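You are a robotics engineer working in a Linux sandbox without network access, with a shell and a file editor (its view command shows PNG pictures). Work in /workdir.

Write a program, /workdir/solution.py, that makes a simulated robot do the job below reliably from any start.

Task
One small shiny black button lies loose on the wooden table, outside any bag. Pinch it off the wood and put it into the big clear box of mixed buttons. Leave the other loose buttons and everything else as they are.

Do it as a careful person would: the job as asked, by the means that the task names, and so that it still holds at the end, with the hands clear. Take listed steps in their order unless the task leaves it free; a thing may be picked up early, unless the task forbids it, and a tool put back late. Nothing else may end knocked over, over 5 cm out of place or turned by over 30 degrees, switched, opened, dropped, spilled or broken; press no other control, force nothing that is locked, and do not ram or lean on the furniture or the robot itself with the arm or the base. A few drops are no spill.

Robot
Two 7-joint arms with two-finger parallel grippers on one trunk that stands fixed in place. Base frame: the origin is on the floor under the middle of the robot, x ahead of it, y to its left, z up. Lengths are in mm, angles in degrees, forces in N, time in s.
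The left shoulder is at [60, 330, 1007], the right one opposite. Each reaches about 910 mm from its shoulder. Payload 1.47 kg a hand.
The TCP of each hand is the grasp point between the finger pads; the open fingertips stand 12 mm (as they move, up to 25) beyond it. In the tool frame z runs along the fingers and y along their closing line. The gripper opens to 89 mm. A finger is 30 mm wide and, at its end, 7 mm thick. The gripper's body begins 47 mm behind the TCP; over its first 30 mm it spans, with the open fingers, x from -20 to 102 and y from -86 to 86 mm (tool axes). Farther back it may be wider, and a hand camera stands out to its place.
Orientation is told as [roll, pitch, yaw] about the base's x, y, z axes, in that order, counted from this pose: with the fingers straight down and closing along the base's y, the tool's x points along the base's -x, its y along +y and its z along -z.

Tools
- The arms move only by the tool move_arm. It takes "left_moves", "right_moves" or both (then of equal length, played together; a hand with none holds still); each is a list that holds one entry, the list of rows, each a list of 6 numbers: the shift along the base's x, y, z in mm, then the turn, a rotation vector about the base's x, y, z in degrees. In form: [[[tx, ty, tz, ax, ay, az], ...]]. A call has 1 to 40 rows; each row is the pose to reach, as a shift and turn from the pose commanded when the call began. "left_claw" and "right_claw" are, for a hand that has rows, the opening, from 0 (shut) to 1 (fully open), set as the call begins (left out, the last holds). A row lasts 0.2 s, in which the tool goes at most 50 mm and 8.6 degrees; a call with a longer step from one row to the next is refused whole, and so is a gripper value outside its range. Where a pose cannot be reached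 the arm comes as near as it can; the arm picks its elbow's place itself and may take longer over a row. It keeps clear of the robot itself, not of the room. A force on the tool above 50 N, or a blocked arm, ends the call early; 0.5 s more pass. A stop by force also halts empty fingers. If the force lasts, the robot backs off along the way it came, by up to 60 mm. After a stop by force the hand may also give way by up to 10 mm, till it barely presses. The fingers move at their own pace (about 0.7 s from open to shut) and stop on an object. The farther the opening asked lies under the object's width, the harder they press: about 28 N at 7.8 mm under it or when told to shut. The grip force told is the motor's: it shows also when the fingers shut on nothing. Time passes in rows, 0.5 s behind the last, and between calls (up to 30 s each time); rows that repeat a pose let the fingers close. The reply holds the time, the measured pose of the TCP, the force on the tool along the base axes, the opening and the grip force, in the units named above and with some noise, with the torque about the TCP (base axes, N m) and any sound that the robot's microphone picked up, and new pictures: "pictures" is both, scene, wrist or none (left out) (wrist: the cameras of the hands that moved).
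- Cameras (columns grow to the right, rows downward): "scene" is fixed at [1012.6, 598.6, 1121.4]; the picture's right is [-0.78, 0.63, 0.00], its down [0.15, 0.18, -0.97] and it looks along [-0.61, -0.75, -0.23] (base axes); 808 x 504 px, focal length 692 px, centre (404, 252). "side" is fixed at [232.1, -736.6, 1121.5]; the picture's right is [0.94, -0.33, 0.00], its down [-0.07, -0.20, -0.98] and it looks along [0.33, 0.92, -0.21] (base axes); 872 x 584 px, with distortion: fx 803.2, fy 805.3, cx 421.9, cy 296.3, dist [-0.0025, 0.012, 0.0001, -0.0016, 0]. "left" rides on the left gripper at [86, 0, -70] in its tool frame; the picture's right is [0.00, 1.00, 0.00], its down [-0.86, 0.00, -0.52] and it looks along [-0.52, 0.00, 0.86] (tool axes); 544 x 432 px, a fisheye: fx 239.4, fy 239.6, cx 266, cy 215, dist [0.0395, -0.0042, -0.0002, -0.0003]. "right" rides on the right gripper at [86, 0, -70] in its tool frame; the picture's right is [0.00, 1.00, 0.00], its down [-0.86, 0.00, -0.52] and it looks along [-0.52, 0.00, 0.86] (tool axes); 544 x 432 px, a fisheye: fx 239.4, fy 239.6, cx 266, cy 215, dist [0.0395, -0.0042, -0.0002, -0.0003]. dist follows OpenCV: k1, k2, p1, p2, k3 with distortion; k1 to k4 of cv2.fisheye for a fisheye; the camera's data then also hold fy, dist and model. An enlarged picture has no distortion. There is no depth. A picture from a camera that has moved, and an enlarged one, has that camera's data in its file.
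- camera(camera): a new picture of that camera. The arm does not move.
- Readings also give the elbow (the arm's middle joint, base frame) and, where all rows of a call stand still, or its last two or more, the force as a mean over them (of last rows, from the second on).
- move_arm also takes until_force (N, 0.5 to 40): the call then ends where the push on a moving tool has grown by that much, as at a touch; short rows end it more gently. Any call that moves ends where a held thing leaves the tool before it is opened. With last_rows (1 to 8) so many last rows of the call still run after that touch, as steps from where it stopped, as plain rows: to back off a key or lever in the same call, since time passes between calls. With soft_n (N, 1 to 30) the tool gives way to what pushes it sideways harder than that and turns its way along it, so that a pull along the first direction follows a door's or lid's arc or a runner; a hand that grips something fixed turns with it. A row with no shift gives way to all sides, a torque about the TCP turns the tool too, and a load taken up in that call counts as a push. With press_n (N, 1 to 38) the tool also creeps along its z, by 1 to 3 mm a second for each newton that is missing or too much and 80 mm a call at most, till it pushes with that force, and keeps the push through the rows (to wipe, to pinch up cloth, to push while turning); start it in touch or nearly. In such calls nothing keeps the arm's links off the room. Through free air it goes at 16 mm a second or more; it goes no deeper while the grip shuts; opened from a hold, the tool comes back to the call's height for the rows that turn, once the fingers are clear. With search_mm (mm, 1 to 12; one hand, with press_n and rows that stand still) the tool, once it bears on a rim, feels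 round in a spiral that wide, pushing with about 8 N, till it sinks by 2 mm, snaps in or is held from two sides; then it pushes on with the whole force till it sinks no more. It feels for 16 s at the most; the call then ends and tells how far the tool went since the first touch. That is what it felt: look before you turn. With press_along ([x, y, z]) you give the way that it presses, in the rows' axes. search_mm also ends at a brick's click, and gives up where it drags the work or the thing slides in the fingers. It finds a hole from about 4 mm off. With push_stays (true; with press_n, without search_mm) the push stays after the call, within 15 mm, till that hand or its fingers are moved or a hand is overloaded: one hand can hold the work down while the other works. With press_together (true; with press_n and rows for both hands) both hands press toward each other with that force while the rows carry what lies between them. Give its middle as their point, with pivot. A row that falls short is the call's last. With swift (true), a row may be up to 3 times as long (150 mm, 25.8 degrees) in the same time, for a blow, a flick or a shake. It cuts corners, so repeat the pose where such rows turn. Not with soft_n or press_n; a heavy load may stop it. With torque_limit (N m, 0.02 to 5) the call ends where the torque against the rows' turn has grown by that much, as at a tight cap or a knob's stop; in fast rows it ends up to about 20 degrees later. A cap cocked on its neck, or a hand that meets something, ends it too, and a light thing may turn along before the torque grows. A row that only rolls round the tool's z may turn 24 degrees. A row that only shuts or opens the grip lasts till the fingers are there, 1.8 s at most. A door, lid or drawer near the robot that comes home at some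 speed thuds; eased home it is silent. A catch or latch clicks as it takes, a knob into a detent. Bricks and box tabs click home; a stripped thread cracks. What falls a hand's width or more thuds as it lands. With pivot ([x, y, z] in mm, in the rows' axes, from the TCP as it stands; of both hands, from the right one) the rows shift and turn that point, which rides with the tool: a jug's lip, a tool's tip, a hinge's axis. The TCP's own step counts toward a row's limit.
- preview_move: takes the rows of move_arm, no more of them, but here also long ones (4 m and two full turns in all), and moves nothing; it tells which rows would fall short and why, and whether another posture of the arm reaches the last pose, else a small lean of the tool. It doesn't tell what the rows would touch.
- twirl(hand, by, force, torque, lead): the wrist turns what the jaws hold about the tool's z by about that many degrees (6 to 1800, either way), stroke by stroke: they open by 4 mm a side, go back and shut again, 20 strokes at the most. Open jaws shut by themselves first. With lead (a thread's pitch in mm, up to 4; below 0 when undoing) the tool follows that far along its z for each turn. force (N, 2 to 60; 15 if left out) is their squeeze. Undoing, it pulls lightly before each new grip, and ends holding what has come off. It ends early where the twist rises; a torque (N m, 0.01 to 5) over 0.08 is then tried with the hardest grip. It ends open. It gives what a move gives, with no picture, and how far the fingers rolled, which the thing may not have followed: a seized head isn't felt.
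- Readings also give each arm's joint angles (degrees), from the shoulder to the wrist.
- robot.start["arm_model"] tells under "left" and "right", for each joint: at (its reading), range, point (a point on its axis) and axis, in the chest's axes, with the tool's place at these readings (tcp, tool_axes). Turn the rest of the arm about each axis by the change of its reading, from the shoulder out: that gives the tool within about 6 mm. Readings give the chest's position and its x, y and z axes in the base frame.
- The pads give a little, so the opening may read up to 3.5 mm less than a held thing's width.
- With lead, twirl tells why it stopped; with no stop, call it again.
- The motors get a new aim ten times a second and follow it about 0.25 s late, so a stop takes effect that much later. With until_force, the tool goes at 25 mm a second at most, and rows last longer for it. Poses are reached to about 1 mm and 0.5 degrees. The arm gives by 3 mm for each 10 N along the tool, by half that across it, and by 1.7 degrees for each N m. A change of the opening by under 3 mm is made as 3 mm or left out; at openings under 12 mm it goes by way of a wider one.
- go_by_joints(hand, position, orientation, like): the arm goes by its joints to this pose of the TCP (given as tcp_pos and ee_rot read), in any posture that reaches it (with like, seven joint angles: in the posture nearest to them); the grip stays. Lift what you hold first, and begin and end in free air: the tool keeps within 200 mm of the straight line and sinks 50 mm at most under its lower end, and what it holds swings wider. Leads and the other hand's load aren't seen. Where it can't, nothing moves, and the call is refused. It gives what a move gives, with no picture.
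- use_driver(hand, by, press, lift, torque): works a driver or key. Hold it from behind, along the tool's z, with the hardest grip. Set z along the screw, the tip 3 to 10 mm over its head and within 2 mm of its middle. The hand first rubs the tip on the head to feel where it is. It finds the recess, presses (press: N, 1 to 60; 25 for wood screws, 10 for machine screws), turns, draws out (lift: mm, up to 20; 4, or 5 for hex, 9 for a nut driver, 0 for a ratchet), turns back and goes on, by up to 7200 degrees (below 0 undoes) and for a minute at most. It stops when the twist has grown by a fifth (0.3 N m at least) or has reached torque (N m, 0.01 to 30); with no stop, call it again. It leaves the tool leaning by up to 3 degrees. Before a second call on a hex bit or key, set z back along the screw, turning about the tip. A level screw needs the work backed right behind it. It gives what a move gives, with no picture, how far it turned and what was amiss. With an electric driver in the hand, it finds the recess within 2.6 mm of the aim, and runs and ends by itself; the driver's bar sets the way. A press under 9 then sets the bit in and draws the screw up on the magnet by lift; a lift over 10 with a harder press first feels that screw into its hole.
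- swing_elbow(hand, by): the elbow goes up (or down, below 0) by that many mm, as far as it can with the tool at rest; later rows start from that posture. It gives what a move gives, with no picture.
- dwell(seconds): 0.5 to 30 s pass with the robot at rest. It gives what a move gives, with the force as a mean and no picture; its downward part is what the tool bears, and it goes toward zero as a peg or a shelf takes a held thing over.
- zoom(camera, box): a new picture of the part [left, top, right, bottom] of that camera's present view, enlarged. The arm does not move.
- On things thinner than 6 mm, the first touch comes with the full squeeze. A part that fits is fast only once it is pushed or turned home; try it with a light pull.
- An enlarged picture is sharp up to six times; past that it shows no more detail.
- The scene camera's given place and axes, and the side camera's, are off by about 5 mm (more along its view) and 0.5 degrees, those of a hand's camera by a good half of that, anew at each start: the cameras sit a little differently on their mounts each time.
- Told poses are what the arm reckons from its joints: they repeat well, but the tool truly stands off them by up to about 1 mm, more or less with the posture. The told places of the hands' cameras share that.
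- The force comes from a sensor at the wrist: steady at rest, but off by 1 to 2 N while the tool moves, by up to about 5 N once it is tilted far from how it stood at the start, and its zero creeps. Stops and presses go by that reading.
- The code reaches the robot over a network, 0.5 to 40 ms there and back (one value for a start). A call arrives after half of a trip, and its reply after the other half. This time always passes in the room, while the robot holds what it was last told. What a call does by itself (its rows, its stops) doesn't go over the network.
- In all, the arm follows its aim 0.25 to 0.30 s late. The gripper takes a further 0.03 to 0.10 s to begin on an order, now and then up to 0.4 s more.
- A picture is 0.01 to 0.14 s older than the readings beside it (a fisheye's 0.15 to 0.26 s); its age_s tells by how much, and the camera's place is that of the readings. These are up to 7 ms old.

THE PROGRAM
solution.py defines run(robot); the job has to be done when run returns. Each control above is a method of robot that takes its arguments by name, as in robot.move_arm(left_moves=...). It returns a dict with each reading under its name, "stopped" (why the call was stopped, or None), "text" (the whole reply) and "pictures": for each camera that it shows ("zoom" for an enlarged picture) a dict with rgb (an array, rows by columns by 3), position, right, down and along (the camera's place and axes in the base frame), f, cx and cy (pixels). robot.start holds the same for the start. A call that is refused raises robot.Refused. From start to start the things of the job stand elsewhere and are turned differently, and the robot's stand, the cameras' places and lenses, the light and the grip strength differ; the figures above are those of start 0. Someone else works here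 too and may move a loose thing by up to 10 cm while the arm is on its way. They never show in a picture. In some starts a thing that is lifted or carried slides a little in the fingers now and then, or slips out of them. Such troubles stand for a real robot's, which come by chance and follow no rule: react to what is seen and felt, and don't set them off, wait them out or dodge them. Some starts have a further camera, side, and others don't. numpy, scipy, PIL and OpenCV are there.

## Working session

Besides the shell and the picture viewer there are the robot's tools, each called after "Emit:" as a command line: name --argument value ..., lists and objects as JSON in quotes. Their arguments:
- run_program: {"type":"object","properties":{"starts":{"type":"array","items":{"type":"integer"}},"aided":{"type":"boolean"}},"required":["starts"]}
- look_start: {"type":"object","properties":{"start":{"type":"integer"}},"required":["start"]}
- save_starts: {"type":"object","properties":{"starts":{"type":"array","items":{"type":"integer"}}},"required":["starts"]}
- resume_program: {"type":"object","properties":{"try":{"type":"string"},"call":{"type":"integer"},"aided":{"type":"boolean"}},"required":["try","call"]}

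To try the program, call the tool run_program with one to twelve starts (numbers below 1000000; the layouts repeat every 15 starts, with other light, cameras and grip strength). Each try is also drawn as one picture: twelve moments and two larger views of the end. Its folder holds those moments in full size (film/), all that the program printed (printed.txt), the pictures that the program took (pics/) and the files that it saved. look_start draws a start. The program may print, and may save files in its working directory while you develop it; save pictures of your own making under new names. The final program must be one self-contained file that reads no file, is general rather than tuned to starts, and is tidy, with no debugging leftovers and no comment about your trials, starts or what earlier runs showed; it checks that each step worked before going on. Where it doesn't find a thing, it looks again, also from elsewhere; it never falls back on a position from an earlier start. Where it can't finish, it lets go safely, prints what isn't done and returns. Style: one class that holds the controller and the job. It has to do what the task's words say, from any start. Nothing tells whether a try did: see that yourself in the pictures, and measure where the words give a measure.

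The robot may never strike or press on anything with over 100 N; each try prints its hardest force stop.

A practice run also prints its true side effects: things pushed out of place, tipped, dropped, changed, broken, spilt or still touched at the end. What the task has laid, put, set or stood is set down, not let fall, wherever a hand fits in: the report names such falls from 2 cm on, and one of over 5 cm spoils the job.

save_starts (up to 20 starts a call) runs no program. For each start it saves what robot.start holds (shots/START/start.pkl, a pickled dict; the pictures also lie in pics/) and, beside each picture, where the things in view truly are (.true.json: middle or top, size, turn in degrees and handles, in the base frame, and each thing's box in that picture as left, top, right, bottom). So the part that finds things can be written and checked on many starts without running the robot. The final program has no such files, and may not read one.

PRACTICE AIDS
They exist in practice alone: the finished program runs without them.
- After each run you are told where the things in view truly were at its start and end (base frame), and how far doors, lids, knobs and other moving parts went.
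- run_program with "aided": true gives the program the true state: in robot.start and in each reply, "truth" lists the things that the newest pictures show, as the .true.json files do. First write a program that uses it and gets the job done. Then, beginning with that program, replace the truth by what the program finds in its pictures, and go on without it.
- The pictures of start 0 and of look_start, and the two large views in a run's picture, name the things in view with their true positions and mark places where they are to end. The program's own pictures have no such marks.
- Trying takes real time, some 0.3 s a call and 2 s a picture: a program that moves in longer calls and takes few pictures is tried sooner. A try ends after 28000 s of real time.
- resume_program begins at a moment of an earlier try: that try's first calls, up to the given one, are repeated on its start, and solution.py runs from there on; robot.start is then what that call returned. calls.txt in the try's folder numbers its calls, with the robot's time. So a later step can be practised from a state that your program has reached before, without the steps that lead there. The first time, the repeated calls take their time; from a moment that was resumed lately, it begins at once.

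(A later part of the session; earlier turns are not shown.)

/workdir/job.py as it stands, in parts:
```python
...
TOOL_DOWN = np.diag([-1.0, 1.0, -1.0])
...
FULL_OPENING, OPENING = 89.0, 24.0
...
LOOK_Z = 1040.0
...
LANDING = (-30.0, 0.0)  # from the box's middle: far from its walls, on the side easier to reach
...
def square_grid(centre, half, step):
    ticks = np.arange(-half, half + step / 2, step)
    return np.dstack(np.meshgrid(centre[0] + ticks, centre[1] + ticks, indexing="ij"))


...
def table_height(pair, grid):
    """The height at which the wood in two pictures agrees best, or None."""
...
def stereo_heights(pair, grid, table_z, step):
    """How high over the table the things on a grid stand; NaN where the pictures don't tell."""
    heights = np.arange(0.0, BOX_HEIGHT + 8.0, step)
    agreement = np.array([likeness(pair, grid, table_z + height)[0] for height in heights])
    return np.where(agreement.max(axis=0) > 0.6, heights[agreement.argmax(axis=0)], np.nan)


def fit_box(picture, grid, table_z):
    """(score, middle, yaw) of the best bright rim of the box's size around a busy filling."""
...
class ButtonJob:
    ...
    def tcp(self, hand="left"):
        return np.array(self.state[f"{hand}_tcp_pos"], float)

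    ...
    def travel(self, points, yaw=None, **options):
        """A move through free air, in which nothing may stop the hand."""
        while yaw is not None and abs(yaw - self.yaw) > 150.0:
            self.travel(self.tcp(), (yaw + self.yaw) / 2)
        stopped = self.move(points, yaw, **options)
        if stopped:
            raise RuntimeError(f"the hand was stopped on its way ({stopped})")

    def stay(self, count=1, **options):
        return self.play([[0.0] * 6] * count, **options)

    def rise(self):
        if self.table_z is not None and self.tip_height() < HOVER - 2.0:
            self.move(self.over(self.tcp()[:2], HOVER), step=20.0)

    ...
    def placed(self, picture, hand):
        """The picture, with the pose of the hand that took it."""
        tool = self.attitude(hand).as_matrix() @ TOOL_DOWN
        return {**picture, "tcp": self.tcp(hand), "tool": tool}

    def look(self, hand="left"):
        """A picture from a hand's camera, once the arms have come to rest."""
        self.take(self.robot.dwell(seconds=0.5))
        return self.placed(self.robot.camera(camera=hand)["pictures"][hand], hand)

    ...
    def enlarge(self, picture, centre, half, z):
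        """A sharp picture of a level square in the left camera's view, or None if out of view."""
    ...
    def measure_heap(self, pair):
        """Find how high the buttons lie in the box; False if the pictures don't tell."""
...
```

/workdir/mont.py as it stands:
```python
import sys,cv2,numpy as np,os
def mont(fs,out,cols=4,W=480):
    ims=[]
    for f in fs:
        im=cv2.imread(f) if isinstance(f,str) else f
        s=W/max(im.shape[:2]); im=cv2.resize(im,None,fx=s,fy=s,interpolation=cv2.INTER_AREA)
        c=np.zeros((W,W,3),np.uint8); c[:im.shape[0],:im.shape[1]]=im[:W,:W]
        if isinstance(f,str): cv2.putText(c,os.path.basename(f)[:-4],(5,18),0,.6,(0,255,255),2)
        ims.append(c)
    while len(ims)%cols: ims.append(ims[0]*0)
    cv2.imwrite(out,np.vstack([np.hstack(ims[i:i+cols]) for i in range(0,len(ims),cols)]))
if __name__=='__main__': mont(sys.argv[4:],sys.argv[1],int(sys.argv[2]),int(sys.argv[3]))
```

Emit:
run_program --starts '[236,237,238,239,240,241,242,243,244,245,246,247]'

```text
start 236: the program ran to its end; ended at 73 s after 41 calls; force stops 0; side effects: small button was let fall 5 cm into its place; picture: runs/061_start236/film.png
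truly, at the start (base frame, mm): small button middle [455.0, 189.0, 741.0], turned 50.0 degrees; button box middle [722.0, -71.0, 779.0], turned -44.0 degrees; baseball cap middle [578.0, 316.0, 768.0]; zip bag middle [581.0, 124.0, 740.0]; large button middle [608.0, 43.0, 742.0], turned 52.0 degrees; large button middle [625.0, 71.0, 742.0], turned 12.0 degrees; large button middle [652.0, 87.0, 742.0], turned -28.0 degrees
truly, at the end (base frame, mm): small button middle [696.0, 7.0, 764.0], turned -179.0 degrees; button box middle [722.0, -71.0, 779.0], turned -44.0 degrees; zip bag middle [581.0, 124.0, 740.0]; baseball cap middle [578.0, 316.0, 768.0]; large button middle [625.0, 71.0, 742.0], turned 12.0 degrees; large button middle [608.0, 43.0, 742.0], turned 52.0 degrees; large button middle [652.0, 87.0, 742.0], turned -28.0 degrees; small button middle [692.0, 108.0, 741.0], turned 79.0 degrees; zip bag middle [720.0, 133.0, 741.0]; zip bag middle [752.0, 191.0, 740.0]; zip bag middle [752.0, 209.0, 741.0]; zip bag middle [776.0, 124.0, 743.0]; zip bag middle [784.0, 235.0, 742.0]; large button middle [778.0, 39.0, 742.0], turned 110.0 degrees; bag of large cream buttons middle [822.0, 83.0, 753.0], turned -45.0 degrees; bag of a few white buttons middle [803.0, 285.0, 743.0], turned -45.0 degrees
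Not set down: the black button slipped out over the box. It is nowhere on the table, so it should lie in the box.

start 237: the program ran to its end; ended at 89 s after 46 calls; force stops 0; side effects: none; picture: runs/061_start237/film.png
truly, at the start (base frame, mm): small button middle [538.0, 53.0, 741.0], turned -79.0 degrees; button box middle [722.0, -70.0, 779.0], turned -44.0 degrees; baseball cap middle [577.0, 317.0, 768.0]; zip bag middle [581.0, 124.0, 740.0]; large button middle [625.0, 71.0, 742.0], turned 12.0 degrees; large button middle [608.0, 44.0, 742.0], turned 52.0 degrees; large button middle [652.0, 87.0, 742.0], turned -28.0 degrees; small button middle [692.0, 109.0, 741.0], turned 79.0 degrees; zip bag middle [720.0, 133.0, 741.0]; zip bag middle [752.0, 209.0, 741.0]; zip bag middle [752.0, 191.0, 740.0]
truly, at the end (base frame, mm): small button middle [695.0, -73.0, 792.0], turned -96.0 degrees; button box middle [722.0, -70.0, 779.0], turned -44.0 degrees; zip bag middle [581.0, 124.0, 740.0]; baseball cap middle [577.0, 317.0, 768.0]; large button middle [625.0, 71.0, 742.0], turned 12.0 degrees; large button middle [608.0, 44.0, 742.0], turned 52.0 degrees; large button middle [652.0, 87.0, 742.0], turned -28.0 degrees; small button middle [692.0, 109.0, 741.0], turned 79.0 degrees; zip bag middle [720.0, 133.0, 741.0]; zip bag middle [752.0, 191.0, 740.0]; zip bag middle [752.0, 209.0, 741.0]; zip bag middle [776.0, 124.0, 743.0]; zip bag middle [783.0, 235.0, 742.0]; large button middle [778.0, 40.0, 742.0], turned 110.0 degrees; bag of large cream buttons middle [822.0, 84.0, 753.0], turned -45.0 degrees; bag of a few white buttons middle [802.0, 285.0, 743.0], turned -45.0 degrees
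Done: the black button is set down in the box.

start 238: the program ran to its end; ended at 90 s after 46 calls; force stops 0; side effects: none; picture: runs/061_start238/film.png
truly, at the start (base frame, mm): small button middle [401.0, 169.0, 741.0], turned -130.0 degrees; button box middle [687.0, -106.0, 779.0], turned -44.0 degrees; baseball cap middle [542.0, 281.0, 768.0]; zip bag middle [546.0, 89.0, 740.0]; large button middle [590.0, 36.0, 742.0], turned 12.0 degrees; large button middle [616.0, 52.0, 742.0], turned -28.0 degrees; large button middle [573.0, 8.0, 742.0], turned 52.0 degrees; small button middle [656.0, 73.0, 741.0], turned 79.0 degrees
truly, at the end (base frame, mm): small button middle [648.0, -98.0, 792.0], turned -142.0 degrees; button box middle [687.0, -106.0, 779.0], turned -44.0 degrees; baseball cap middle [542.0, 281.0, 768.0]; zip bag middle [546.0, 89.0, 740.0]; large button middle [590.0, 36.0, 742.0], turned 12.0 degrees; large button middle [616.0, 52.0, 742.0], turned -28.0 degrees; large button middle [573.0, 8.0, 742.0], turned 52.0 degrees; small button middle [656.0, 73.0, 741.0], turned 79.0 degrees; zip bag middle [685.0, 98.0, 741.0]; zip bag middle [716.0, 174.0, 741.0]; zip bag middle [716.0, 156.0, 740.0]; zip bag middle [741.0, 89.0, 743.0]; zip bag middle [748.0, 200.0, 742.0]; bag of a few white buttons middle [767.0, 250.0, 743.0], turned -45.0 degrees; large button middle [743.0, 4.0, 742.0], turned 110.0 degrees; bag of large cream buttons middle [787.0, 48.0, 753.0], turned -45.0 degrees
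Done: the black button is set down in the box.

start 239: the program ran to its end; ended at 90 s after 46 calls; force stops 0; side effects: none; picture: runs/061_start239/film.png
truly, at the start (base frame, mm): small button middle [421.0, 186.0, 741.0], turned -65.0 degrees; button box middle [722.0, -70.0, 779.0], turned -44.0 degrees; large button middle [608.0, 44.0, 742.0], turned 52.0 degrees; baseball cap middle [577.0, 317.0, 768.0]; large button middle [625.0, 71.0, 742.0], turned 12.0 degrees; zip bag middle [581.0, 124.0, 740.0]
truly, at the end (base frame, mm): small button middle [692.0, -72.0, 795.0], turned -58.0 degrees; button box middle [722.0, -70.0, 779.0], turned -44.0 degrees; zip bag middle [581.0, 124.0, 740.0]; baseball cap middle [577.0, 317.0, 768.0]; large button middle [625.0, 71.0, 742.0], turned 12.0 degrees; large button middle [608.0, 44.0, 742.0], turned 52.0 degrees; large button middle [652.0, 87.0, 742.0], turned -28.0 degrees; small button middle [692.0, 109.0, 741.0], turned 79.0 degrees; zip bag middle [720.0, 133.0, 741.0]; zip bag middle [752.0, 191.0, 740.0]; zip bag middle [752.0, 209.0, 741.0]; zip bag middle [776.0, 124.0, 743.0]; zip bag middle [783.0, 235.0, 742.0]; large button middle [778.0, 40.0, 742.0], turned 110.0 degrees; bag of large cream buttons middle [822.0, 84.0, 753.0], turned -45.0 degrees; bag of a few white buttons middle [802.0, 285.0, 743.0], turned -45.0 degrees
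Done: the black button is set down in the box.

start 240: the program ran to its end; ended at 92 s after 51 calls; force stops 0; side effects: none; picture: runs/061_start240/film.png
truly, at the start (base frame, mm): small button middle [443.0, 164.0, 741.0], turned 13.0 degrees; button box middle [652.0, -70.0, 779.0], turned -44.0 degrees; baseball cap middle [507.0, 317.0, 768.0]; zip bag middle [511.0, 124.0, 740.0]; large button middle [538.0, 44.0, 742.0], turned 52.0 degrees; large button middle [554.0, 71.0, 742.0], turned 12.0 degrees; large button middle [581.0, 87.0, 742.0], turned -28.0 degrees
truly, at the end (base frame, mm): small button middle [615.0, -67.0, 793.0], turned 5.0 degrees; button box middle [652.0, -70.0, 779.0], turned -44.0 degrees; zip bag middle [511.0, 124.0, 740.0]; large button middle [581.0, 87.0, 742.0], turned -28.0 degrees; large button middle [554.0, 71.0, 742.0], turned 12.0 degrees; baseball cap middle [507.0, 317.0, 768.0]; small button middle [621.0, 109.0, 741.0], turned 79.0 degrees; large button middle [538.0, 44.0, 742.0], turned 52.0 degrees; zip bag middle [649.0, 133.0, 741.0]; zip bag middle [681.0, 191.0, 740.0]; zip bag middle [681.0, 209.0, 741.0]; zip bag middle [705.0, 124.0, 743.0]; zip bag middle [713.0, 235.0, 742.0]; large button middle [708.0, 40.0, 742.0], turned 110.0 degrees; bag of large cream buttons middle [751.0, 84.0, 753.0], turned -45.0 degrees; bag of blue buttons middle [769.0, 117.0, 746.0], turned -45.0 degrees
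Done: the black button is set down in the box.

start 241: the program ran to its end; ended at 146 s after 94 calls; force stops 0; side effects: none; picture: runs/061_start241/film.png
truly, at the start (base frame, mm): small button middle [395.0, 206.0, 741.0], turned 1.0 degrees; button box middle [652.0, -70.0, 779.0], turned -44.0 degrees; large button middle [538.0, 44.0, 742.0], turned 52.0 degrees; large button middle [554.0, 71.0, 742.0], turned 12.0 degrees; baseball cap middle [507.0, 317.0, 768.0]; large button middle [581.0, 87.0, 742.0], turned -28.0 degrees; zip bag middle [511.0, 124.0, 740.0]; small button middle [621.0, 109.0, 741.0], turned 79.0 degrees; large button middle [708.0, 40.0, 742.0], turned 110.0 degrees; zip bag middle [649.0, 133.0, 741.0]; bag of large cream buttons middle [751.0, 84.0, 753.0], turned -45.0 degrees; zip bag middle [705.0, 124.0, 743.0]; zip bag middle [681.0, 209.0, 741.0]; bag of small yellow buttons middle [807.0, 39.0, 752.0], turned -45.0 degrees; bag of a few white buttons middle [732.0, 285.0, 743.0], turned -45.0 degrees; bag of small yellow buttons middle [822.0, -20.0, 749.0], turned -45.0 degrees
truly, at the end (base frame, mm): small button middle [623.0, -62.0, 796.0], turned 93.0 degrees; button box middle [652.0, -70.0, 779.0], turned -44.0 degrees; zip bag middle [511.0, 124.0, 740.0]; large button middle [581.0, 87.0, 742.0], turned -28.0 degrees; large button middle [554.0, 71.0, 742.0], turned 12.0 degrees; baseball cap middle [507.0, 317.0, 768.0]; small button middle [621.0, 109.0, 741.0], turned 79.0 degrees; large button middle [538.0, 44.0, 742.0], turned 52.0 degrees; zip bag middle [649.0, 133.0, 741.0]; zip bag middle [681.0, 191.0, 740.0]; zip bag middle [681.0, 209.0, 741.0]; zip bag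 middle [705.0, 124.0, 743.0]; zip bag middle [713.0, 235.0, 742.0]; large button middle [708.0, 40.0, 742.0], turned 110.0 degrees; bag of large cream buttons middle [751.0, 84.0, 753.0], turned -45.0 degrees; bag of blue buttons middle [769.0, 117.0, 746.0], turned -45.0 degrees
Done: the black button is set down in the box.

start 242: the program ran to its end; ended at 90 s after 51 calls; force stops 0; side effects: none; picture: runs/061_start242/film.png
truly, at the start (base frame, mm): small button middle [536.0, 95.0, 741.0], turned 137.0 degrees; button box middle [722.0, -70.0, 779.0], turned -44.0 degrees; baseball cap middle [577.0, 317.0, 768.0]; zip bag middle [581.0, 124.0, 740.0]; large button middle [625.0, 71.0, 742.0], turned 12.0 degrees; large button middle [608.0, 44.0, 742.0], turned 52.0 degrees; large button middle [652.0, 87.0, 742.0], turned -28.0 degrees; small button middle [692.0, 109.0, 741.0], turned 79.0 degrees; zip bag middle [720.0, 133.0, 741.0]
truly, at the end (base frame, mm): small button middle [692.0, -79.0, 774.0], turned -29.0 degrees; button box middle [722.0, -70.0, 779.0], turned -44.0 degrees; zip bag middle [581.0, 124.0, 740.0]; baseball cap middle [577.0, 317.0, 768.0]; large button middle [625.0, 71.0, 742.0], turned 12.0 degrees; large button middle [608.0, 44.0, 742.0], turned 52.0 degrees; large button middle [652.0, 87.0, 742.0], turned -28.0 degrees; small button middle [692.0, 109.0, 741.0], turned 79.0 degrees; zip bag middle [720.0, 133.0, 741.0]; zip bag middle [752.0, 191.0, 740.0]; zip bag middle [752.0, 209.0, 741.0]; zip bag middle [776.0, 124.0, 743.0]; zip bag middle [783.0, 235.0, 742.0]; large button middle [778.0, 40.0, 742.0], turned 110.0 degrees; bag of large cream buttons middle [822.0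, 84.0, 753.0], turned -45.0 degrees; bag of a few white buttons middle [802.0, 285.0, 743.0], turned -45.0 degrees
Done: the black button is set down in the box.

start 243: the program ran to its end; ended at 91 s after 44 calls; force stops 0; side effects: button black was dropped, not set down; small button was let fall 15 cm into its place; picture: runs/061_start243/film.png
truly, at the start (base frame, mm): small button middle [439.0, 176.0, 741.0], turned 110.0 degrees; button box middle [687.0, -35.0, 779.0], turned -44.0 degrees; baseball cap middle [542.0, 352.0, 768.0]; zip bag middle [546.0, 160.0, 740.0]; large button middle [590.0, 107.0, 742.0], turned 12.0 degrees; large button middle [573.0, 79.0, 742.0], turned 52.0 degrees; large button middle [616.0, 122.0, 742.0], turned -28.0 degrees; small button middle [656.0, 144.0, 741.0], turned 79.0 degrees
truly, at the end (base frame, mm): small button middle [579.0, -9.0, 780.0], turned 116.0 degrees; button box middle [687.0, -35.0, 779.0], turned -44.0 degrees; zip bag middle [546.0, 160.0, 740.0]; large button middle [590.0, 107.0, 742.0], turned 12.0 degrees; large button middle [573.0, 79.0, 742.0], turned 52.0 degrees; large button middle [616.0, 122.0, 742.0], turned -28.0 degrees; small button middle [656.0, 144.0, 741.0], turned 79.0 degrees; baseball cap middle [542.0, 352.0, 768.0]; zip bag middle [685.0, 169.0, 741.0]; zip bag middle [716.0, 227.0, 740.0]; zip bag middle [716.0, 244.0, 741.0]; zip bag middle [741.0, 159.0, 743.0]; large button middle [743.0, 75.0, 742.0], turned 110.0 degrees; bag of large cream buttons middle [787.0, 119.0, 753.0], turned -45.0 degrees; zip bag middle [748.0, 271.0, 742.0]; bag of blue buttons middle [804.0, 152.0, 746.0], turned -45.0 degrees
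Done: the black button is set down in the box.

start 244: the program ran to its end; ended at 98 s after 51 calls; force stops 0; side effects: none; picture: runs/061_start244/film.png
truly, at the start (base frame, mm): small button middle [474.0, 209.0, 741.0], turned -42.0 degrees; button box middle [722.0, -70.0, 779.0], turned -44.0 degrees; baseball cap middle [577.0, 317.0, 768.0]; zip bag middle [581.0, 124.0, 740.0]; large button middle [625.0, 71.0, 742.0], turned 12.0 degrees; large button middle [608.0, 44.0, 742.0], turned 52.0 degrees; large button middle [652.0, 87.0, 742.0], turned -28.0 degrees; small button middle [692.0, 109.0, 741.0], turned 79.0 degrees; zip bag middle [720.0, 133.0, 741.0]; zip bag middle [752.0, 209.0, 741.0]; zip bag middle [752.0, 191.0, 740.0]
truly, at the end (base frame, mm): small button middle [688.0, -64.0, 793.0], turned -50.0 degrees; button box middle [722.0, -70.0, 779.0], turned -44.0 degrees; zip bag middle [581.0, 124.0, 740.0]; baseball cap middle [577.0, 317.0, 768.0]; large button middle [625.0, 71.0, 742.0], turned 12.0 degrees; large button middle [608.0, 44.0, 742.0], turned 52.0 degrees; large button middle [652.0, 87.0, 742.0], turned -28.0 degrees; small button middle [692.0, 109.0, 741.0], turned 79.0 degrees; zip bag middle [720.0, 133.0, 741.0]; zip bag middle [752.0, 191.0, 740.0]; zip bag middle [752.0, 209.0, 741.0]; zip bag middle [776.0, 124.0, 743.0]; zip bag middle [783.0, 235.0, 742.0]; large button middle [778.0, 40.0, 742.0], turned 110.0 degrees; bag of large cream buttons middle [822.0, 84.0, 753.0], turned -45.0 degrees; bag of a few white buttons middle [802.0, 285.0, 743.0], turned -45.0 degrees
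Done: the black button is set down in the box.

start 245: the program ran to its end; ended at 118 s after 71 calls; force stops 0; side effects: none; picture: runs/061_start245/film.png
truly, at the start (base frame, mm): small button middle [415.0, 275.0, 741.0], turned 134.0 degrees; button box middle [722.0, 0.0, 779.0], turned -44.0 degrees; large button middle [608.0, 114.0, 742.0], turned 52.0 degrees; large button middle [625.0, 142.0, 742.0], turned 12.0 degrees; large button middle [652.0, 158.0, 742.0], turned -28.0 degrees; zip bag middle [581.0, 195.0, 740.0]; small button middle [692.0, 179.0, 741.0], turned 79.0 degrees; large button middle [778.0, 110.0, 742.0], turned 110.0 degrees
truly, at the end (base frame, mm): small button middle [685.0, 4.0, 793.0], turned 28.0 degrees; button box middle [722.0, 0.0, 779.0], turned -44.0 degrees; zip bag middle [581.0, 195.0, 740.0]; large button middle [608.0, 114.0, 742.0], turned 52.0 degrees; large button middle [625.0, 142.0, 742.0], turned 12.0 degrees; large button middle [652.0, 158.0, 742.0], turned -28.0 degrees; small button middle [692.0, 179.0, 741.0], turned 79.0 degrees; baseball cap middle [577.0, 387.0, 768.0]; zip bag middle [720.0, 204.0, 741.0]; zip bag middle [776.0, 195.0, 743.0]; large button middle [778.0, 110.0, 742.0], turned 110.0 degrees; zip bag middle [752.0, 262.0, 740.0]; zip bag middle [752.0, 280.0, 741.0]; bag of large cream buttons middle [822.0, 154.0, 753.0], turned -45.0 degrees; zip bag middle [783.0, 306.0, 742.0]; bag of blue buttons middle [839.0, 188.0, 746.0], turned -45.0 degrees
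Done: the black button is set down in the box.

start 246: the program ran to its end; ended at 97 s after 56 calls; force stops 0; side effects: none; picture: runs/061_start246/film.png
truly, at the start (base frame, mm): small button middle [641.0, 250.0, 741.0], turned 159.0 degrees; button box middle [687.0, -35.0, 779.0], turned -44.0 degrees; baseball cap middle [542.0, 352.0, 768.0]; zip bag middle [546.0, 159.0, 740.0]; zip bag middle [717.0, 244.0, 741.0]; zip bag middle [716.0, 226.0, 740.0]; zip bag middle [748.0, 270.0, 742.0]; large button middle [616.0, 122.0, 742.0], turned -28.0 degrees; zip bag middle [685.0, 168.0, 741.0]; small button middle [656.0, 144.0, 741.0], turned 79.0 degrees; bag of a few white buttons middle [767.0, 320.0, 743.0], turned -45.0 degrees; large button middle [590.0, 106.0, 742.0], turned 12.0 degrees; large button middle [573.0, 79.0, 742.0], turned 52.0 degrees; zip bag middle [741.0, 159.0, 743.0]; bag of cord locks middle [802.0, 238.0, 746.0], turned -45.0 degrees
truly, at the end (base frame, mm): small button middle [647.0, -35.0, 793.0], turned -171.0 degrees; button box middle [687.0, -35.0, 779.0], turned -44.0 degrees; zip bag middle [546.0, 159.0, 740.0]; large button middle [590.0, 106.0, 742.0], turned 12.0 degrees; large button middle [573.0, 79.0, 742.0], turned 52.0 degrees; large button middle [616.0, 122.0, 742.0], turned -28.0 degrees; small button middle [656.0, 144.0, 741.0], turned 79.0 degrees; baseball cap middle [542.0, 352.0, 768.0]; zip bag middle [685.0, 168.0, 741.0]; zip bag middle [716.0, 226.0, 740.0]; zip bag middle [717.0, 244.0, 741.0]; zip bag middle [741.0, 159.0, 743.0]; large button middle [743.0, 75.0, 742.0], turned 110.0 degrees; bag of large cream buttons middle [787.0, 119.0, 753.0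], turned -45.0 degrees; zip bag middle [748.0, 270.0, 742.0]; bag of blue buttons middle [804.0, 152.0, 746.0], turned -45.0 degrees
Done: the black button is set down in the box.

start 247: the program ran to its end; ended at 90 s after 46 calls; force stops 0; side effects: none; picture: runs/061_start247/film.png
truly, at the start (base frame, mm): small button middle [407.0, 207.0, 741.0], turned -171.0 degrees; button box middle [722.0, -70.0, 779.0], turned -44.0 degrees; baseball cap middle [577.0, 317.0, 768.0]; zip bag middle [581.0, 124.0, 740.0]; large button middle [625.0, 71.0, 742.0], turned 12.0 degrees; large button middle [608.0, 44.0, 742.0], turned 52.0 degrees; large button middle [652.0, 87.0, 742.0], turned -28.0 degrees
truly, at the end (base frame, mm): small button middle [694.0, -74.0, 794.0], turned -134.0 degrees; button box middle [722.0, -70.0, 779.0], turned -44.0 degrees; zip bag middle [581.0, 124.0, 740.0]; baseball cap middle [577.0, 317.0, 768.0]; large button middle [625.0, 71.0, 742.0], turned 12.0 degrees; large button middle [608.0, 44.0, 742.0], turned 52.0 degrees; large button middle [652.0, 87.0, 742.0], turned -28.0 degrees; small button middle [692.0, 109.0, 741.0], turned 79.0 degrees; zip bag middle [720.0, 133.0, 741.0]; zip bag middle [752.0, 191.0, 740.0]; zip bag middle [752.0, 209.0, 741.0]; zip bag middle [776.0, 124.0, 743.0]; zip bag middle [783.0, 235.0, 742.0]; large button middle [778.0, 40.0, 742.0], turned 110.0 degrees; bag of large cream buttons middle [822.0, 84.0, 753.0], turned -45.0 degrees; bag of a few white buttons middle [802.0, 285.0, 743.0], turned -45.0 degrees
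Done: the black button is set down in the box.
```

```bash
cd /workdir && cat runs/061_start243/calls.txt | sed -n 14,45p | tr '\n' ';'; ls runs/061_start243/pics runs/061_start243/film
```

```text
14 20.4 s camera;15 20.4 s zoom;16 21.7 s move_arm;17 27.8 s move_arm;18 28.8 s dwell;19 28.8 s camera;20 28.8 s zoom;21 29.6 s move_arm;22 31.4 s move_arm;23 32.4 s dwell;24 32.4 s camera;25 37.3 s move_arm;26 38.3 s dwell;27 38.4 s camera;28 41.9 s move_arm;29 42.6 s move_arm;30 53.2 s dwell;31 54.1 s move_arm;32 55.1 s move_arm;33 57.8 s move_arm;34 58.8 s dwell;35 58.8 s camera;36 89.4 s dwell;37 90.4 s dwell;38 90.4 s camera;39 90.4 s zoom;40 90.5 s zoom;41 90.6 s zoom;42 90.7 s zoom;43 90.8 s zoom;44 90.8 s zoom;runs/061_start243/film:
00_0s.png
01_6s.png
02_11s.png
03_18s.png
04_28s.png
05_37s.png
06_37s.png
07_43s.png
08_53s.png
09_59s.png
10_89s.png
11_91s.png

runs/061_start243/pics:
000_left.json
000_left.png
000_right.json
000_right.png
000_scene.json
000_scene.png
000_side.json
000_side.png
006_left.json
006_left.png
010_left.json
010_left.png
013_left.json
013_left.png
014_zoom.json
014_zoom.png
017_left.json
017_left.png
018_zoom.json
018_zoom.png
023_left.json
023_left.png
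024_zoom.json
024_zoom.png
028_right.json
028_right.png
032_right.json
032_right.png
043_left.json
043_left.png
047_left.json
047_left.png
048_zoom.json
048_zoom.png
049_zoom.json
049_zoom.png
050_zoom.json
050_zoom.png
051_zoom.json
051_zoom.png
052_zoom.json
052_zoom.png
053_zoom.json
053_zoom.png
```

View /workdir/runs/061_start243/film.png

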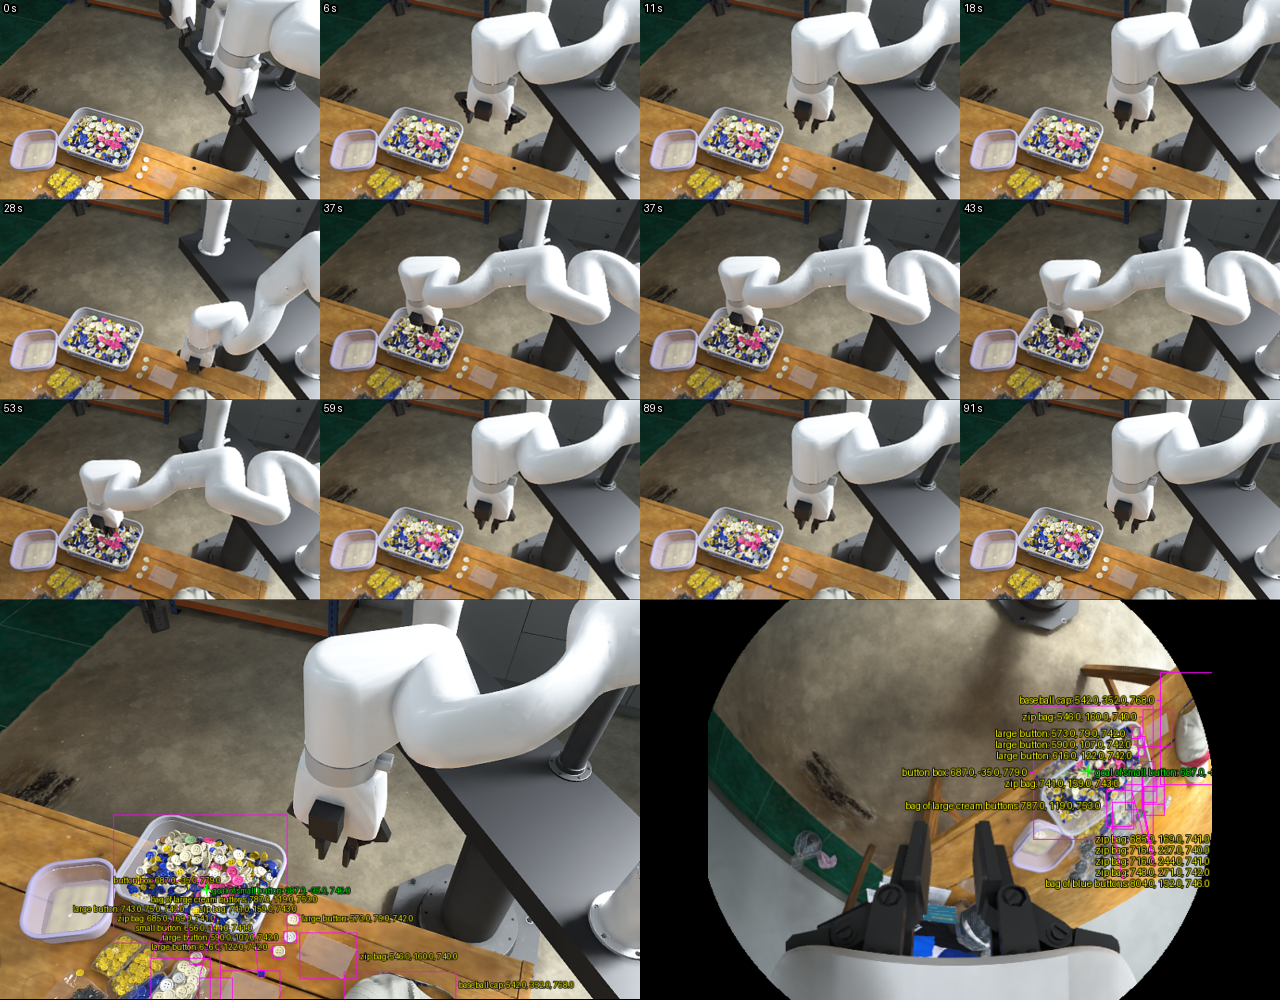

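```bash
cd /workdir && cat > exp16.py <<'EOF'


class Z(ButtonJob):
    def take(self, reply):
        ButtonJob.take(self, reply)
        b = [(t["centre"], t["tilt"]) for t in reply.get("truth") or [] if t["name"] == "small button" and t["size"][0] == 12.0][:1]
        print(reply.get("time_s"), reply.get("left_tcp_pos"), reply.get("left_ee_rot"), reply.get("left_contact_force"), reply.get("left_gripper_width"), reply.get("left_gripper_force"), reply.get("heard"), (reply.get("stopped") or "")[:40], b)
def run(robot):
    j = Z(robot); j.take(robot.start); j.table_z = 740.0
    j.yaw = robot.start["left_ee_rot"][2]
    j.stay(opening=OPENING)
    j.rise()
    j.travel([530, 150, LOOK_Z], 45.0, opening=OPENING)
    j.look(); j.stay()
    for _ in range(6): j.take(robot.dwell(seconds=5)); j.stay()
EOF
cat job.py exp16.py > solution.py
```

```text
(no output)
```

Emit:
resume_program --try "061_start243" --call 30 --aided true

```text
start 243: the program ran to its end; ended at 98 s after 18 calls; force stops 0; side effects: button black was dropped, not set down; small button was let fall 13 cm into its place; picture: runs/062_start243/film.png
truly, at the start (base frame, mm): small button middle [439.0, 176.0, 741.0], turned 110.0 degrees; button box middle [687.0, -35.0, 779.0], turned -44.0 degrees; baseball cap middle [542.0, 352.0, 768.0]; zip bag middle [546.0, 160.0, 740.0]; large button middle [590.0, 107.0, 742.0], turned 12.0 degrees; large button middle [573.0, 79.0, 742.0], turned 52.0 degrees; large button middle [616.0, 122.0, 742.0], turned -28.0 degrees; small button middle [656.0, 144.0, 741.0], turned 79.0 degrees
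truly, at the end (base frame, mm): small button middle [589.0, 10.0, 791.0], turned 29.0 degrees; button box middle [687.0, -35.0, 779.0], turned -44.0 degrees; zip bag middle [546.0, 160.0, 740.0]; large button middle [590.0, 107.0, 742.0], turned 12.0 degrees; large button middle [573.0, 79.0, 742.0], turned 52.0 degrees; large button middle [616.0, 122.0, 742.0], turned -28.0 degrees; small button middle [656.0, 144.0, 741.0], turned 79.0 degrees; baseball cap middle [542.0, 352.0, 768.0]; zip bag middle [685.0, 169.0, 741.0]; zip bag middle [716.0, 227.0, 740.0]; zip bag middle [716.0, 244.0, 741.0]; zip bag middle [741.0, 159.0, 743.0]; large button middle [743.0, 75.0, 742.0], turned 110.0 degrees; bag of large cream buttons middle [787.0, 119.0, 753.0], turned -45.0 degrees; zip bag middle [748.0, 271.0, 742.0]; bag of blue buttons middle [804.0, 152.0, 746.0], turned -45.0 degrees
53.2 [655.0, -34.0, 833.6] [0.0, 0.1, 45.0] [-0.1, 0.0, 0.1] 12.0 28.1 None  [([655.0, -34.0, 810.0], 0)]
54.1 [655.0, -34.0, 833.6] [0.0, 0.1, 45.0] [-0.3, 0.1, 0.2] 23.9 0.0 None  [([651.0, -38.0, 797.0], 32)]
55.2 [655.6, -34.0, 868.8] [0.0, 0.1, 45.0] [-0.2, 0.0, 0.1] 23.9 0.0 None  [([650.0, -43.0, 913.0], 163)]
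57.9 [529.3, 149.2, 1038.7] [-0.2, -0.1, 45.0] [0.0, 0.1, -0.1] 23.9 0.0 thud  [([590.0, 11.0, 793.0], 69)]
59.0 [529.4, 149.2, 1038.7] [-0.2, -0.1, 45.0] [-0.1, 0.1, 0.1] 23.9 0.0 None  [([590.0, 11.0, 793.0], 67)]
60.5 [529.3, 149.3, 1039.8] [-0.2, -0.1, 45.0] [-0.1, 0.1, 0.1] 23.9 0.0 None  [([590.0, 11.0, 793.0], 66)]
66.0 [529.3, 149.3, 1039.7] [-0.2, -0.1, 45.0] [-0.1, 0.1, 0.1] 23.9 0.0 None  [([589.0, 11.0, 793.0], 72)]
66.8 [529.3, 149.3, 1039.7] [-0.2, -0.1, 45.0] [-0.1, 0.2, 0.1] 23.9 0.0 None  [([589.0, 11.0, 793.0], 73)]
72.3 [529.3, 149.3, 1039.7] [-0.2, -0.1, 45.0] [0.0, 0.1, 0.1] 23.9 0.0 None  [([589.0, 11.0, 792.0], 79)]
73.1 [529.3, 149.3, 1039.7] [-0.2, -0.1, 45.0] [-0.1, 0.0, 0.2] 23.9 0.0 None  [([589.0, 11.0, 792.0], 81)]
78.6 [529.3, 149.3, 1039.7] [-0.2, -0.1, 45.0] [0.0, 0.1, 0.0] 23.9 0.0 None  [([589.0, 10.0, 791.0], 71)]
79.3 [529.3, 149.3, 1039.7] [-0.2, -0.1, 45.0] [-0.1, 0.0, -0.1] 23.9 0.1 None  [([589.0, 10.0, 791.0], 69)]
84.8 [529.3, 149.3, 1039.7] [-0.2, -0.1, 45.0] [-0.1, 0.1, 0.0] 23.9 0.1 None  [([589.0, 10.0, 791.0], 66)]
85.6 [529.3, 149.3, 1039.7] [-0.2, -0.1, 45.0] [-0.1, 0.1, 0.0] 23.9 0.1 None  [([589.0, 10.0, 791.0], 66)]
91.1 [529.3, 149.3, 1039.7] [-0.2, -0.1, 45.0] [0.0, 0.0, -0.1] 23.9 0.0 None  [([589.0, 10.0, 791.0], 66)]
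91.9 [529.3, 149.3, 1039.7] [-0.2, -0.1, 45.0] [-0.1, 0.0, -0.1] 23.9 0.0 None  [([589.0, 10.0, 791.0], 66)]
97.4 [529.3, 149.3, 1039.7] [-0.2, -0.1, 45.0] [-0.2, 0.0, -0.1] 23.9 0.0 None  [([589.0, 10.0, 791.0], 66)]
98.1 [529.3, 149.3, 1039.7] [-0.2, -0.1, 45.0] [-0.1, 0.0, -0.1] 23.9 0.1 None  [([589.0, 10.0, 791.0], 66)]
```

```bash
cd /workdir && cat > exp16b.py <<'EOF'
def run(robot):
    j = Z(robot); j.take(robot.start); j.table_z = 740.0
    j.yaw = robot.start["left_ee_rot"][2]
    def snap(n):
        p = j.placed(robot.camera(camera="left")["pictures"]["left"], "left")
        z = j.enlarge(p, j.tcp()[:2], 35.0, 797.0); cv2.imwrite(f"s{n}.png", z["rgb"][..., ::-1])
    snap(0)
    j.stay(opening=OPENING); snap(1)
    for k in range(6): j.stay(); snap(2 + k)
EOF
cat job.py exp16.py exp16b.py > solution.py
cat > t70.py <<'EOF'
import json, numpy as np, cv2, sys
from job import *
def load(d, n):
    m = json.load(open(f"{d}/pics/{n}.json")); p = {k: (np.array(v) if isinstance(v, list) else v) for k, v in m.items()}
    p["rgb"] = cv2.imread(f"{d}/pics/{n}.png")[..., ::-1].copy(); return p
print(open("runs/061_start243/pics/006_left.json").read()[:600])
EOF
python3 t70.py
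```

```text
{"position": [588.5, 68.9, 1111.2], "right": [-0.7072, 0.707, -0.0038], "down": [0.6058, 0.6088, 0.5122], "along": [0.3644, 0.3599, -0.8589], "f": 239.4, "cx": 266.0, "cy": 215.0, "fy": 239.6, "dist": [0.0395, -0.0042, -0.0002, -0.0003], "model": "fisheye", "age_s": 0.181}
```

Emit:
resume_program --try "061_start243" --call 30 --aided true

```text
start 243: the program ran to its end; ended at 59 s after 23 calls; force stops 0; side effects: none; picture: runs/063_start243/film.png
truly, at the start (base frame, mm): small button middle [439.0, 176.0, 741.0], turned 110.0 degrees; button box middle [687.0, -35.0, 779.0], turned -44.0 degrees; baseball cap middle [542.0, 352.0, 768.0]; zip bag middle [546.0, 160.0, 740.0]; large button middle [590.0, 107.0, 742.0], turned 12.0 degrees; large button middle [573.0, 79.0, 742.0], turned 52.0 degrees; large button middle [616.0, 122.0, 742.0], turned -28.0 degrees; small button middle [656.0, 144.0, 741.0], turned 79.0 degrees
truly, at the end (base frame, mm): small button middle [650.0, -35.0, 794.0], turned 110.0 degrees; button box middle [687.0, -35.0, 779.0], turned -44.0 degrees; large button middle [743.0, 75.0, 742.0], turned 110.0 degrees; large button middle [573.0, 79.0, 742.0], turned 52.0 degrees; large button middle [590.0, 107.0, 742.0], turned 12.0 degrees; large button middle [616.0, 122.0, 742.0], turned -28.0 degrees; small button middle [656.0, 144.0, 741.0], turned 79.0 degrees; bag of large cream buttons middle [787.0, 119.0, 753.0], turned -45.0 degrees; bag of small yellow buttons middle [843.0, 74.0, 752.0], turned -45.0 degrees; zip bag middle [685.0, 169.0, 741.0]; bag of small yellow buttons middle [857.0, 15.0, 749.0], turned -45.0 degrees; zip bag middle [741.0, 159.0, 743.0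]; zip bag middle [546.0, 160.0, 740.0]; bag of blue buttons middle [841.0, 104.0, 748.0], turned -45.0 degrees; new zip bag middle [885.0, -89.0, 745.0]; new zip bag middle [887.0, -87.0, 747.0]
53.2 [655.0, -34.0, 833.6] [0.0, 0.1, 45.0] [-0.1, 0.0, 0.1] 12.0 28.1 None  [([655.0, -34.0, 810.0], 0)]
54.2 [655.0, -34.0, 833.6] [0.0, 0.1, 45.0] [-0.2, -0.1, 0.1] 23.9 0.0 None  [([651.0, -36.0, 796.0], 19)]
55.0 [655.0, -34.0, 833.6] [0.0, 0.1, 45.0] [-0.1, -0.1, 0.0] 23.9 0.0 None  [([650.0, -36.0, 795.0], 13)]
55.8 [655.0, -34.0, 833.6] [0.0, 0.1, 45.0] [-0.3, 0.1, 0.1] 23.9 0.0 None  [([650.0, -35.0, 795.0], 9)]
56.6 [655.0, -34.0, 833.6] [0.0, 0.1, 45.0] [-0.1, 0.2, 0.0] 23.9 0.2 None  [([650.0, -35.0, 795.0], 7)]
57.4 [655.0, -34.0, 833.6] [0.0, 0.1, 45.0] [-0.2, 0.1, 0.0] 23.9 0.1 None  [([650.0, -35.0, 795.0], 6)]
58.3 [655.0, -34.0, 833.6] [0.0, 0.1, 45.0] [-0.2, -0.1, 0.0] 23.9 0.0 None  [([650.0, -35.0, 794.0], 11)]
59.1 [655.0, -34.0, 833.6] [0.0, 0.1, 45.0] [-0.1, 0.1, 0.0] 23.9 0.0 None  [([650.0, -35.0, 794.0], 13)]
```

```bash
cd /workdir && rm -f v/m.png; python3 mont.py v/m.png 3 440 runs/063_start243/s0.png runs/063_start243/s1.png runs/063_start243/s2.png runs/063_start243/s3.png runs/063_start243/s5.png runs/063_start243/s7.png
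cat > t70.py <<'EOF'
import json, numpy as np, cv2, sys, glob, os
from job import *
def load(f):
    m = json.load(open(f)); p = {k: (np.array(v) if isinstance(v, list) else v) for k, v in m.items()}
    p["rgb"] = cv2.imread(f[:-5] + ".png")[..., ::-1].copy(); p["tool"] = Rotation.from_euler("z", 45, degrees=True).as_matrix() @ TOOL_DOWN; return p
for d in sorted(glob.glob("runs/06[01]_start*")):
    fs = sorted(glob.glob(d + "/pics/*_left.json"))[1:3]
    pair = [load(f) for f in fs]
    class R: start = {}
    j = ButtonJob(R); j.table_z = j.seen_z = table_height(pair, j.map)
    sc, *j.box = max([fit_box(p, j.map, j.table_z) for p in pair], key=lambda f: f[0])
    j.measure_heap(pair)
    grid = square_grid(j.box[0] + LANDING, 18.0, 1.2); h = stereo_heights(pair, square_grid(j.box[0] + LANDING, 60.0, 1.2), j.seen_z, 1.0)[35:66, 35:66]
    print(d[5:], j.seen_z, j.heap_top, np.nanpercentile(h, [10, 50, 90, 97]))
EOF
python3 t70.py
```

```text
060_start224 741.0 70.0 [61. 64. 67. 68.]
060_start225 741.0 70.0 [61. 64. 66. 67.]
060_start226 741.0 72.0 [62.  65.  67.7 68. ]
060_start227 744.0 71.0 [62. 65. 67. 68.]
060_start228 744.0 70.0 [60. 64. 67. 68.]
060_start229 741.0 72.0 [62.  66.  68.6 70. ]
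060_start230 744.0 71.28999999999996 [60. 65. 68. 68.]
060_start231 738.0 69.0 [59. 62. 65. 67.]
060_start232 741.0 71.0 [58.3 64.  66.  67. ]
060_start233 738.0 69.0 [57. 63. 67. 69.]
060_start234 744.0 69.0 [59. 62. 65. 66.]
060_start235 744.0 70.0 [58. 62. 67. 67.]
061_start236 741.0 67.0 [57. 61. 64. 65.]
061_start237 747.0 68.0 [58. 61. 64. 65.]
061_start238 747.0 70.0 [59. 64. 66. 66.]
061_start239 738.0 70.0 [59. 62. 65. 67.]
061_start240 744.0 70.0 [60. 65. 66. 67.]
061_start241 744.0 70.0 [56. 63. 65. 67.]
061_start242 744.0 73.0 [63.   67.   69.   74.35]
061_start243 738.0 72.0 [60. 65. 68. 69.]
061_start244 747.0 67.0 [57. 61. 63. 64.]
061_start245 747.0 72.0 [60. 66. 70. 72.]
061_start246 750.0 68.0 [59. 63. 66. 66.]
061_start247 741.0 70.0 [61. 65. 67. 68.]
```

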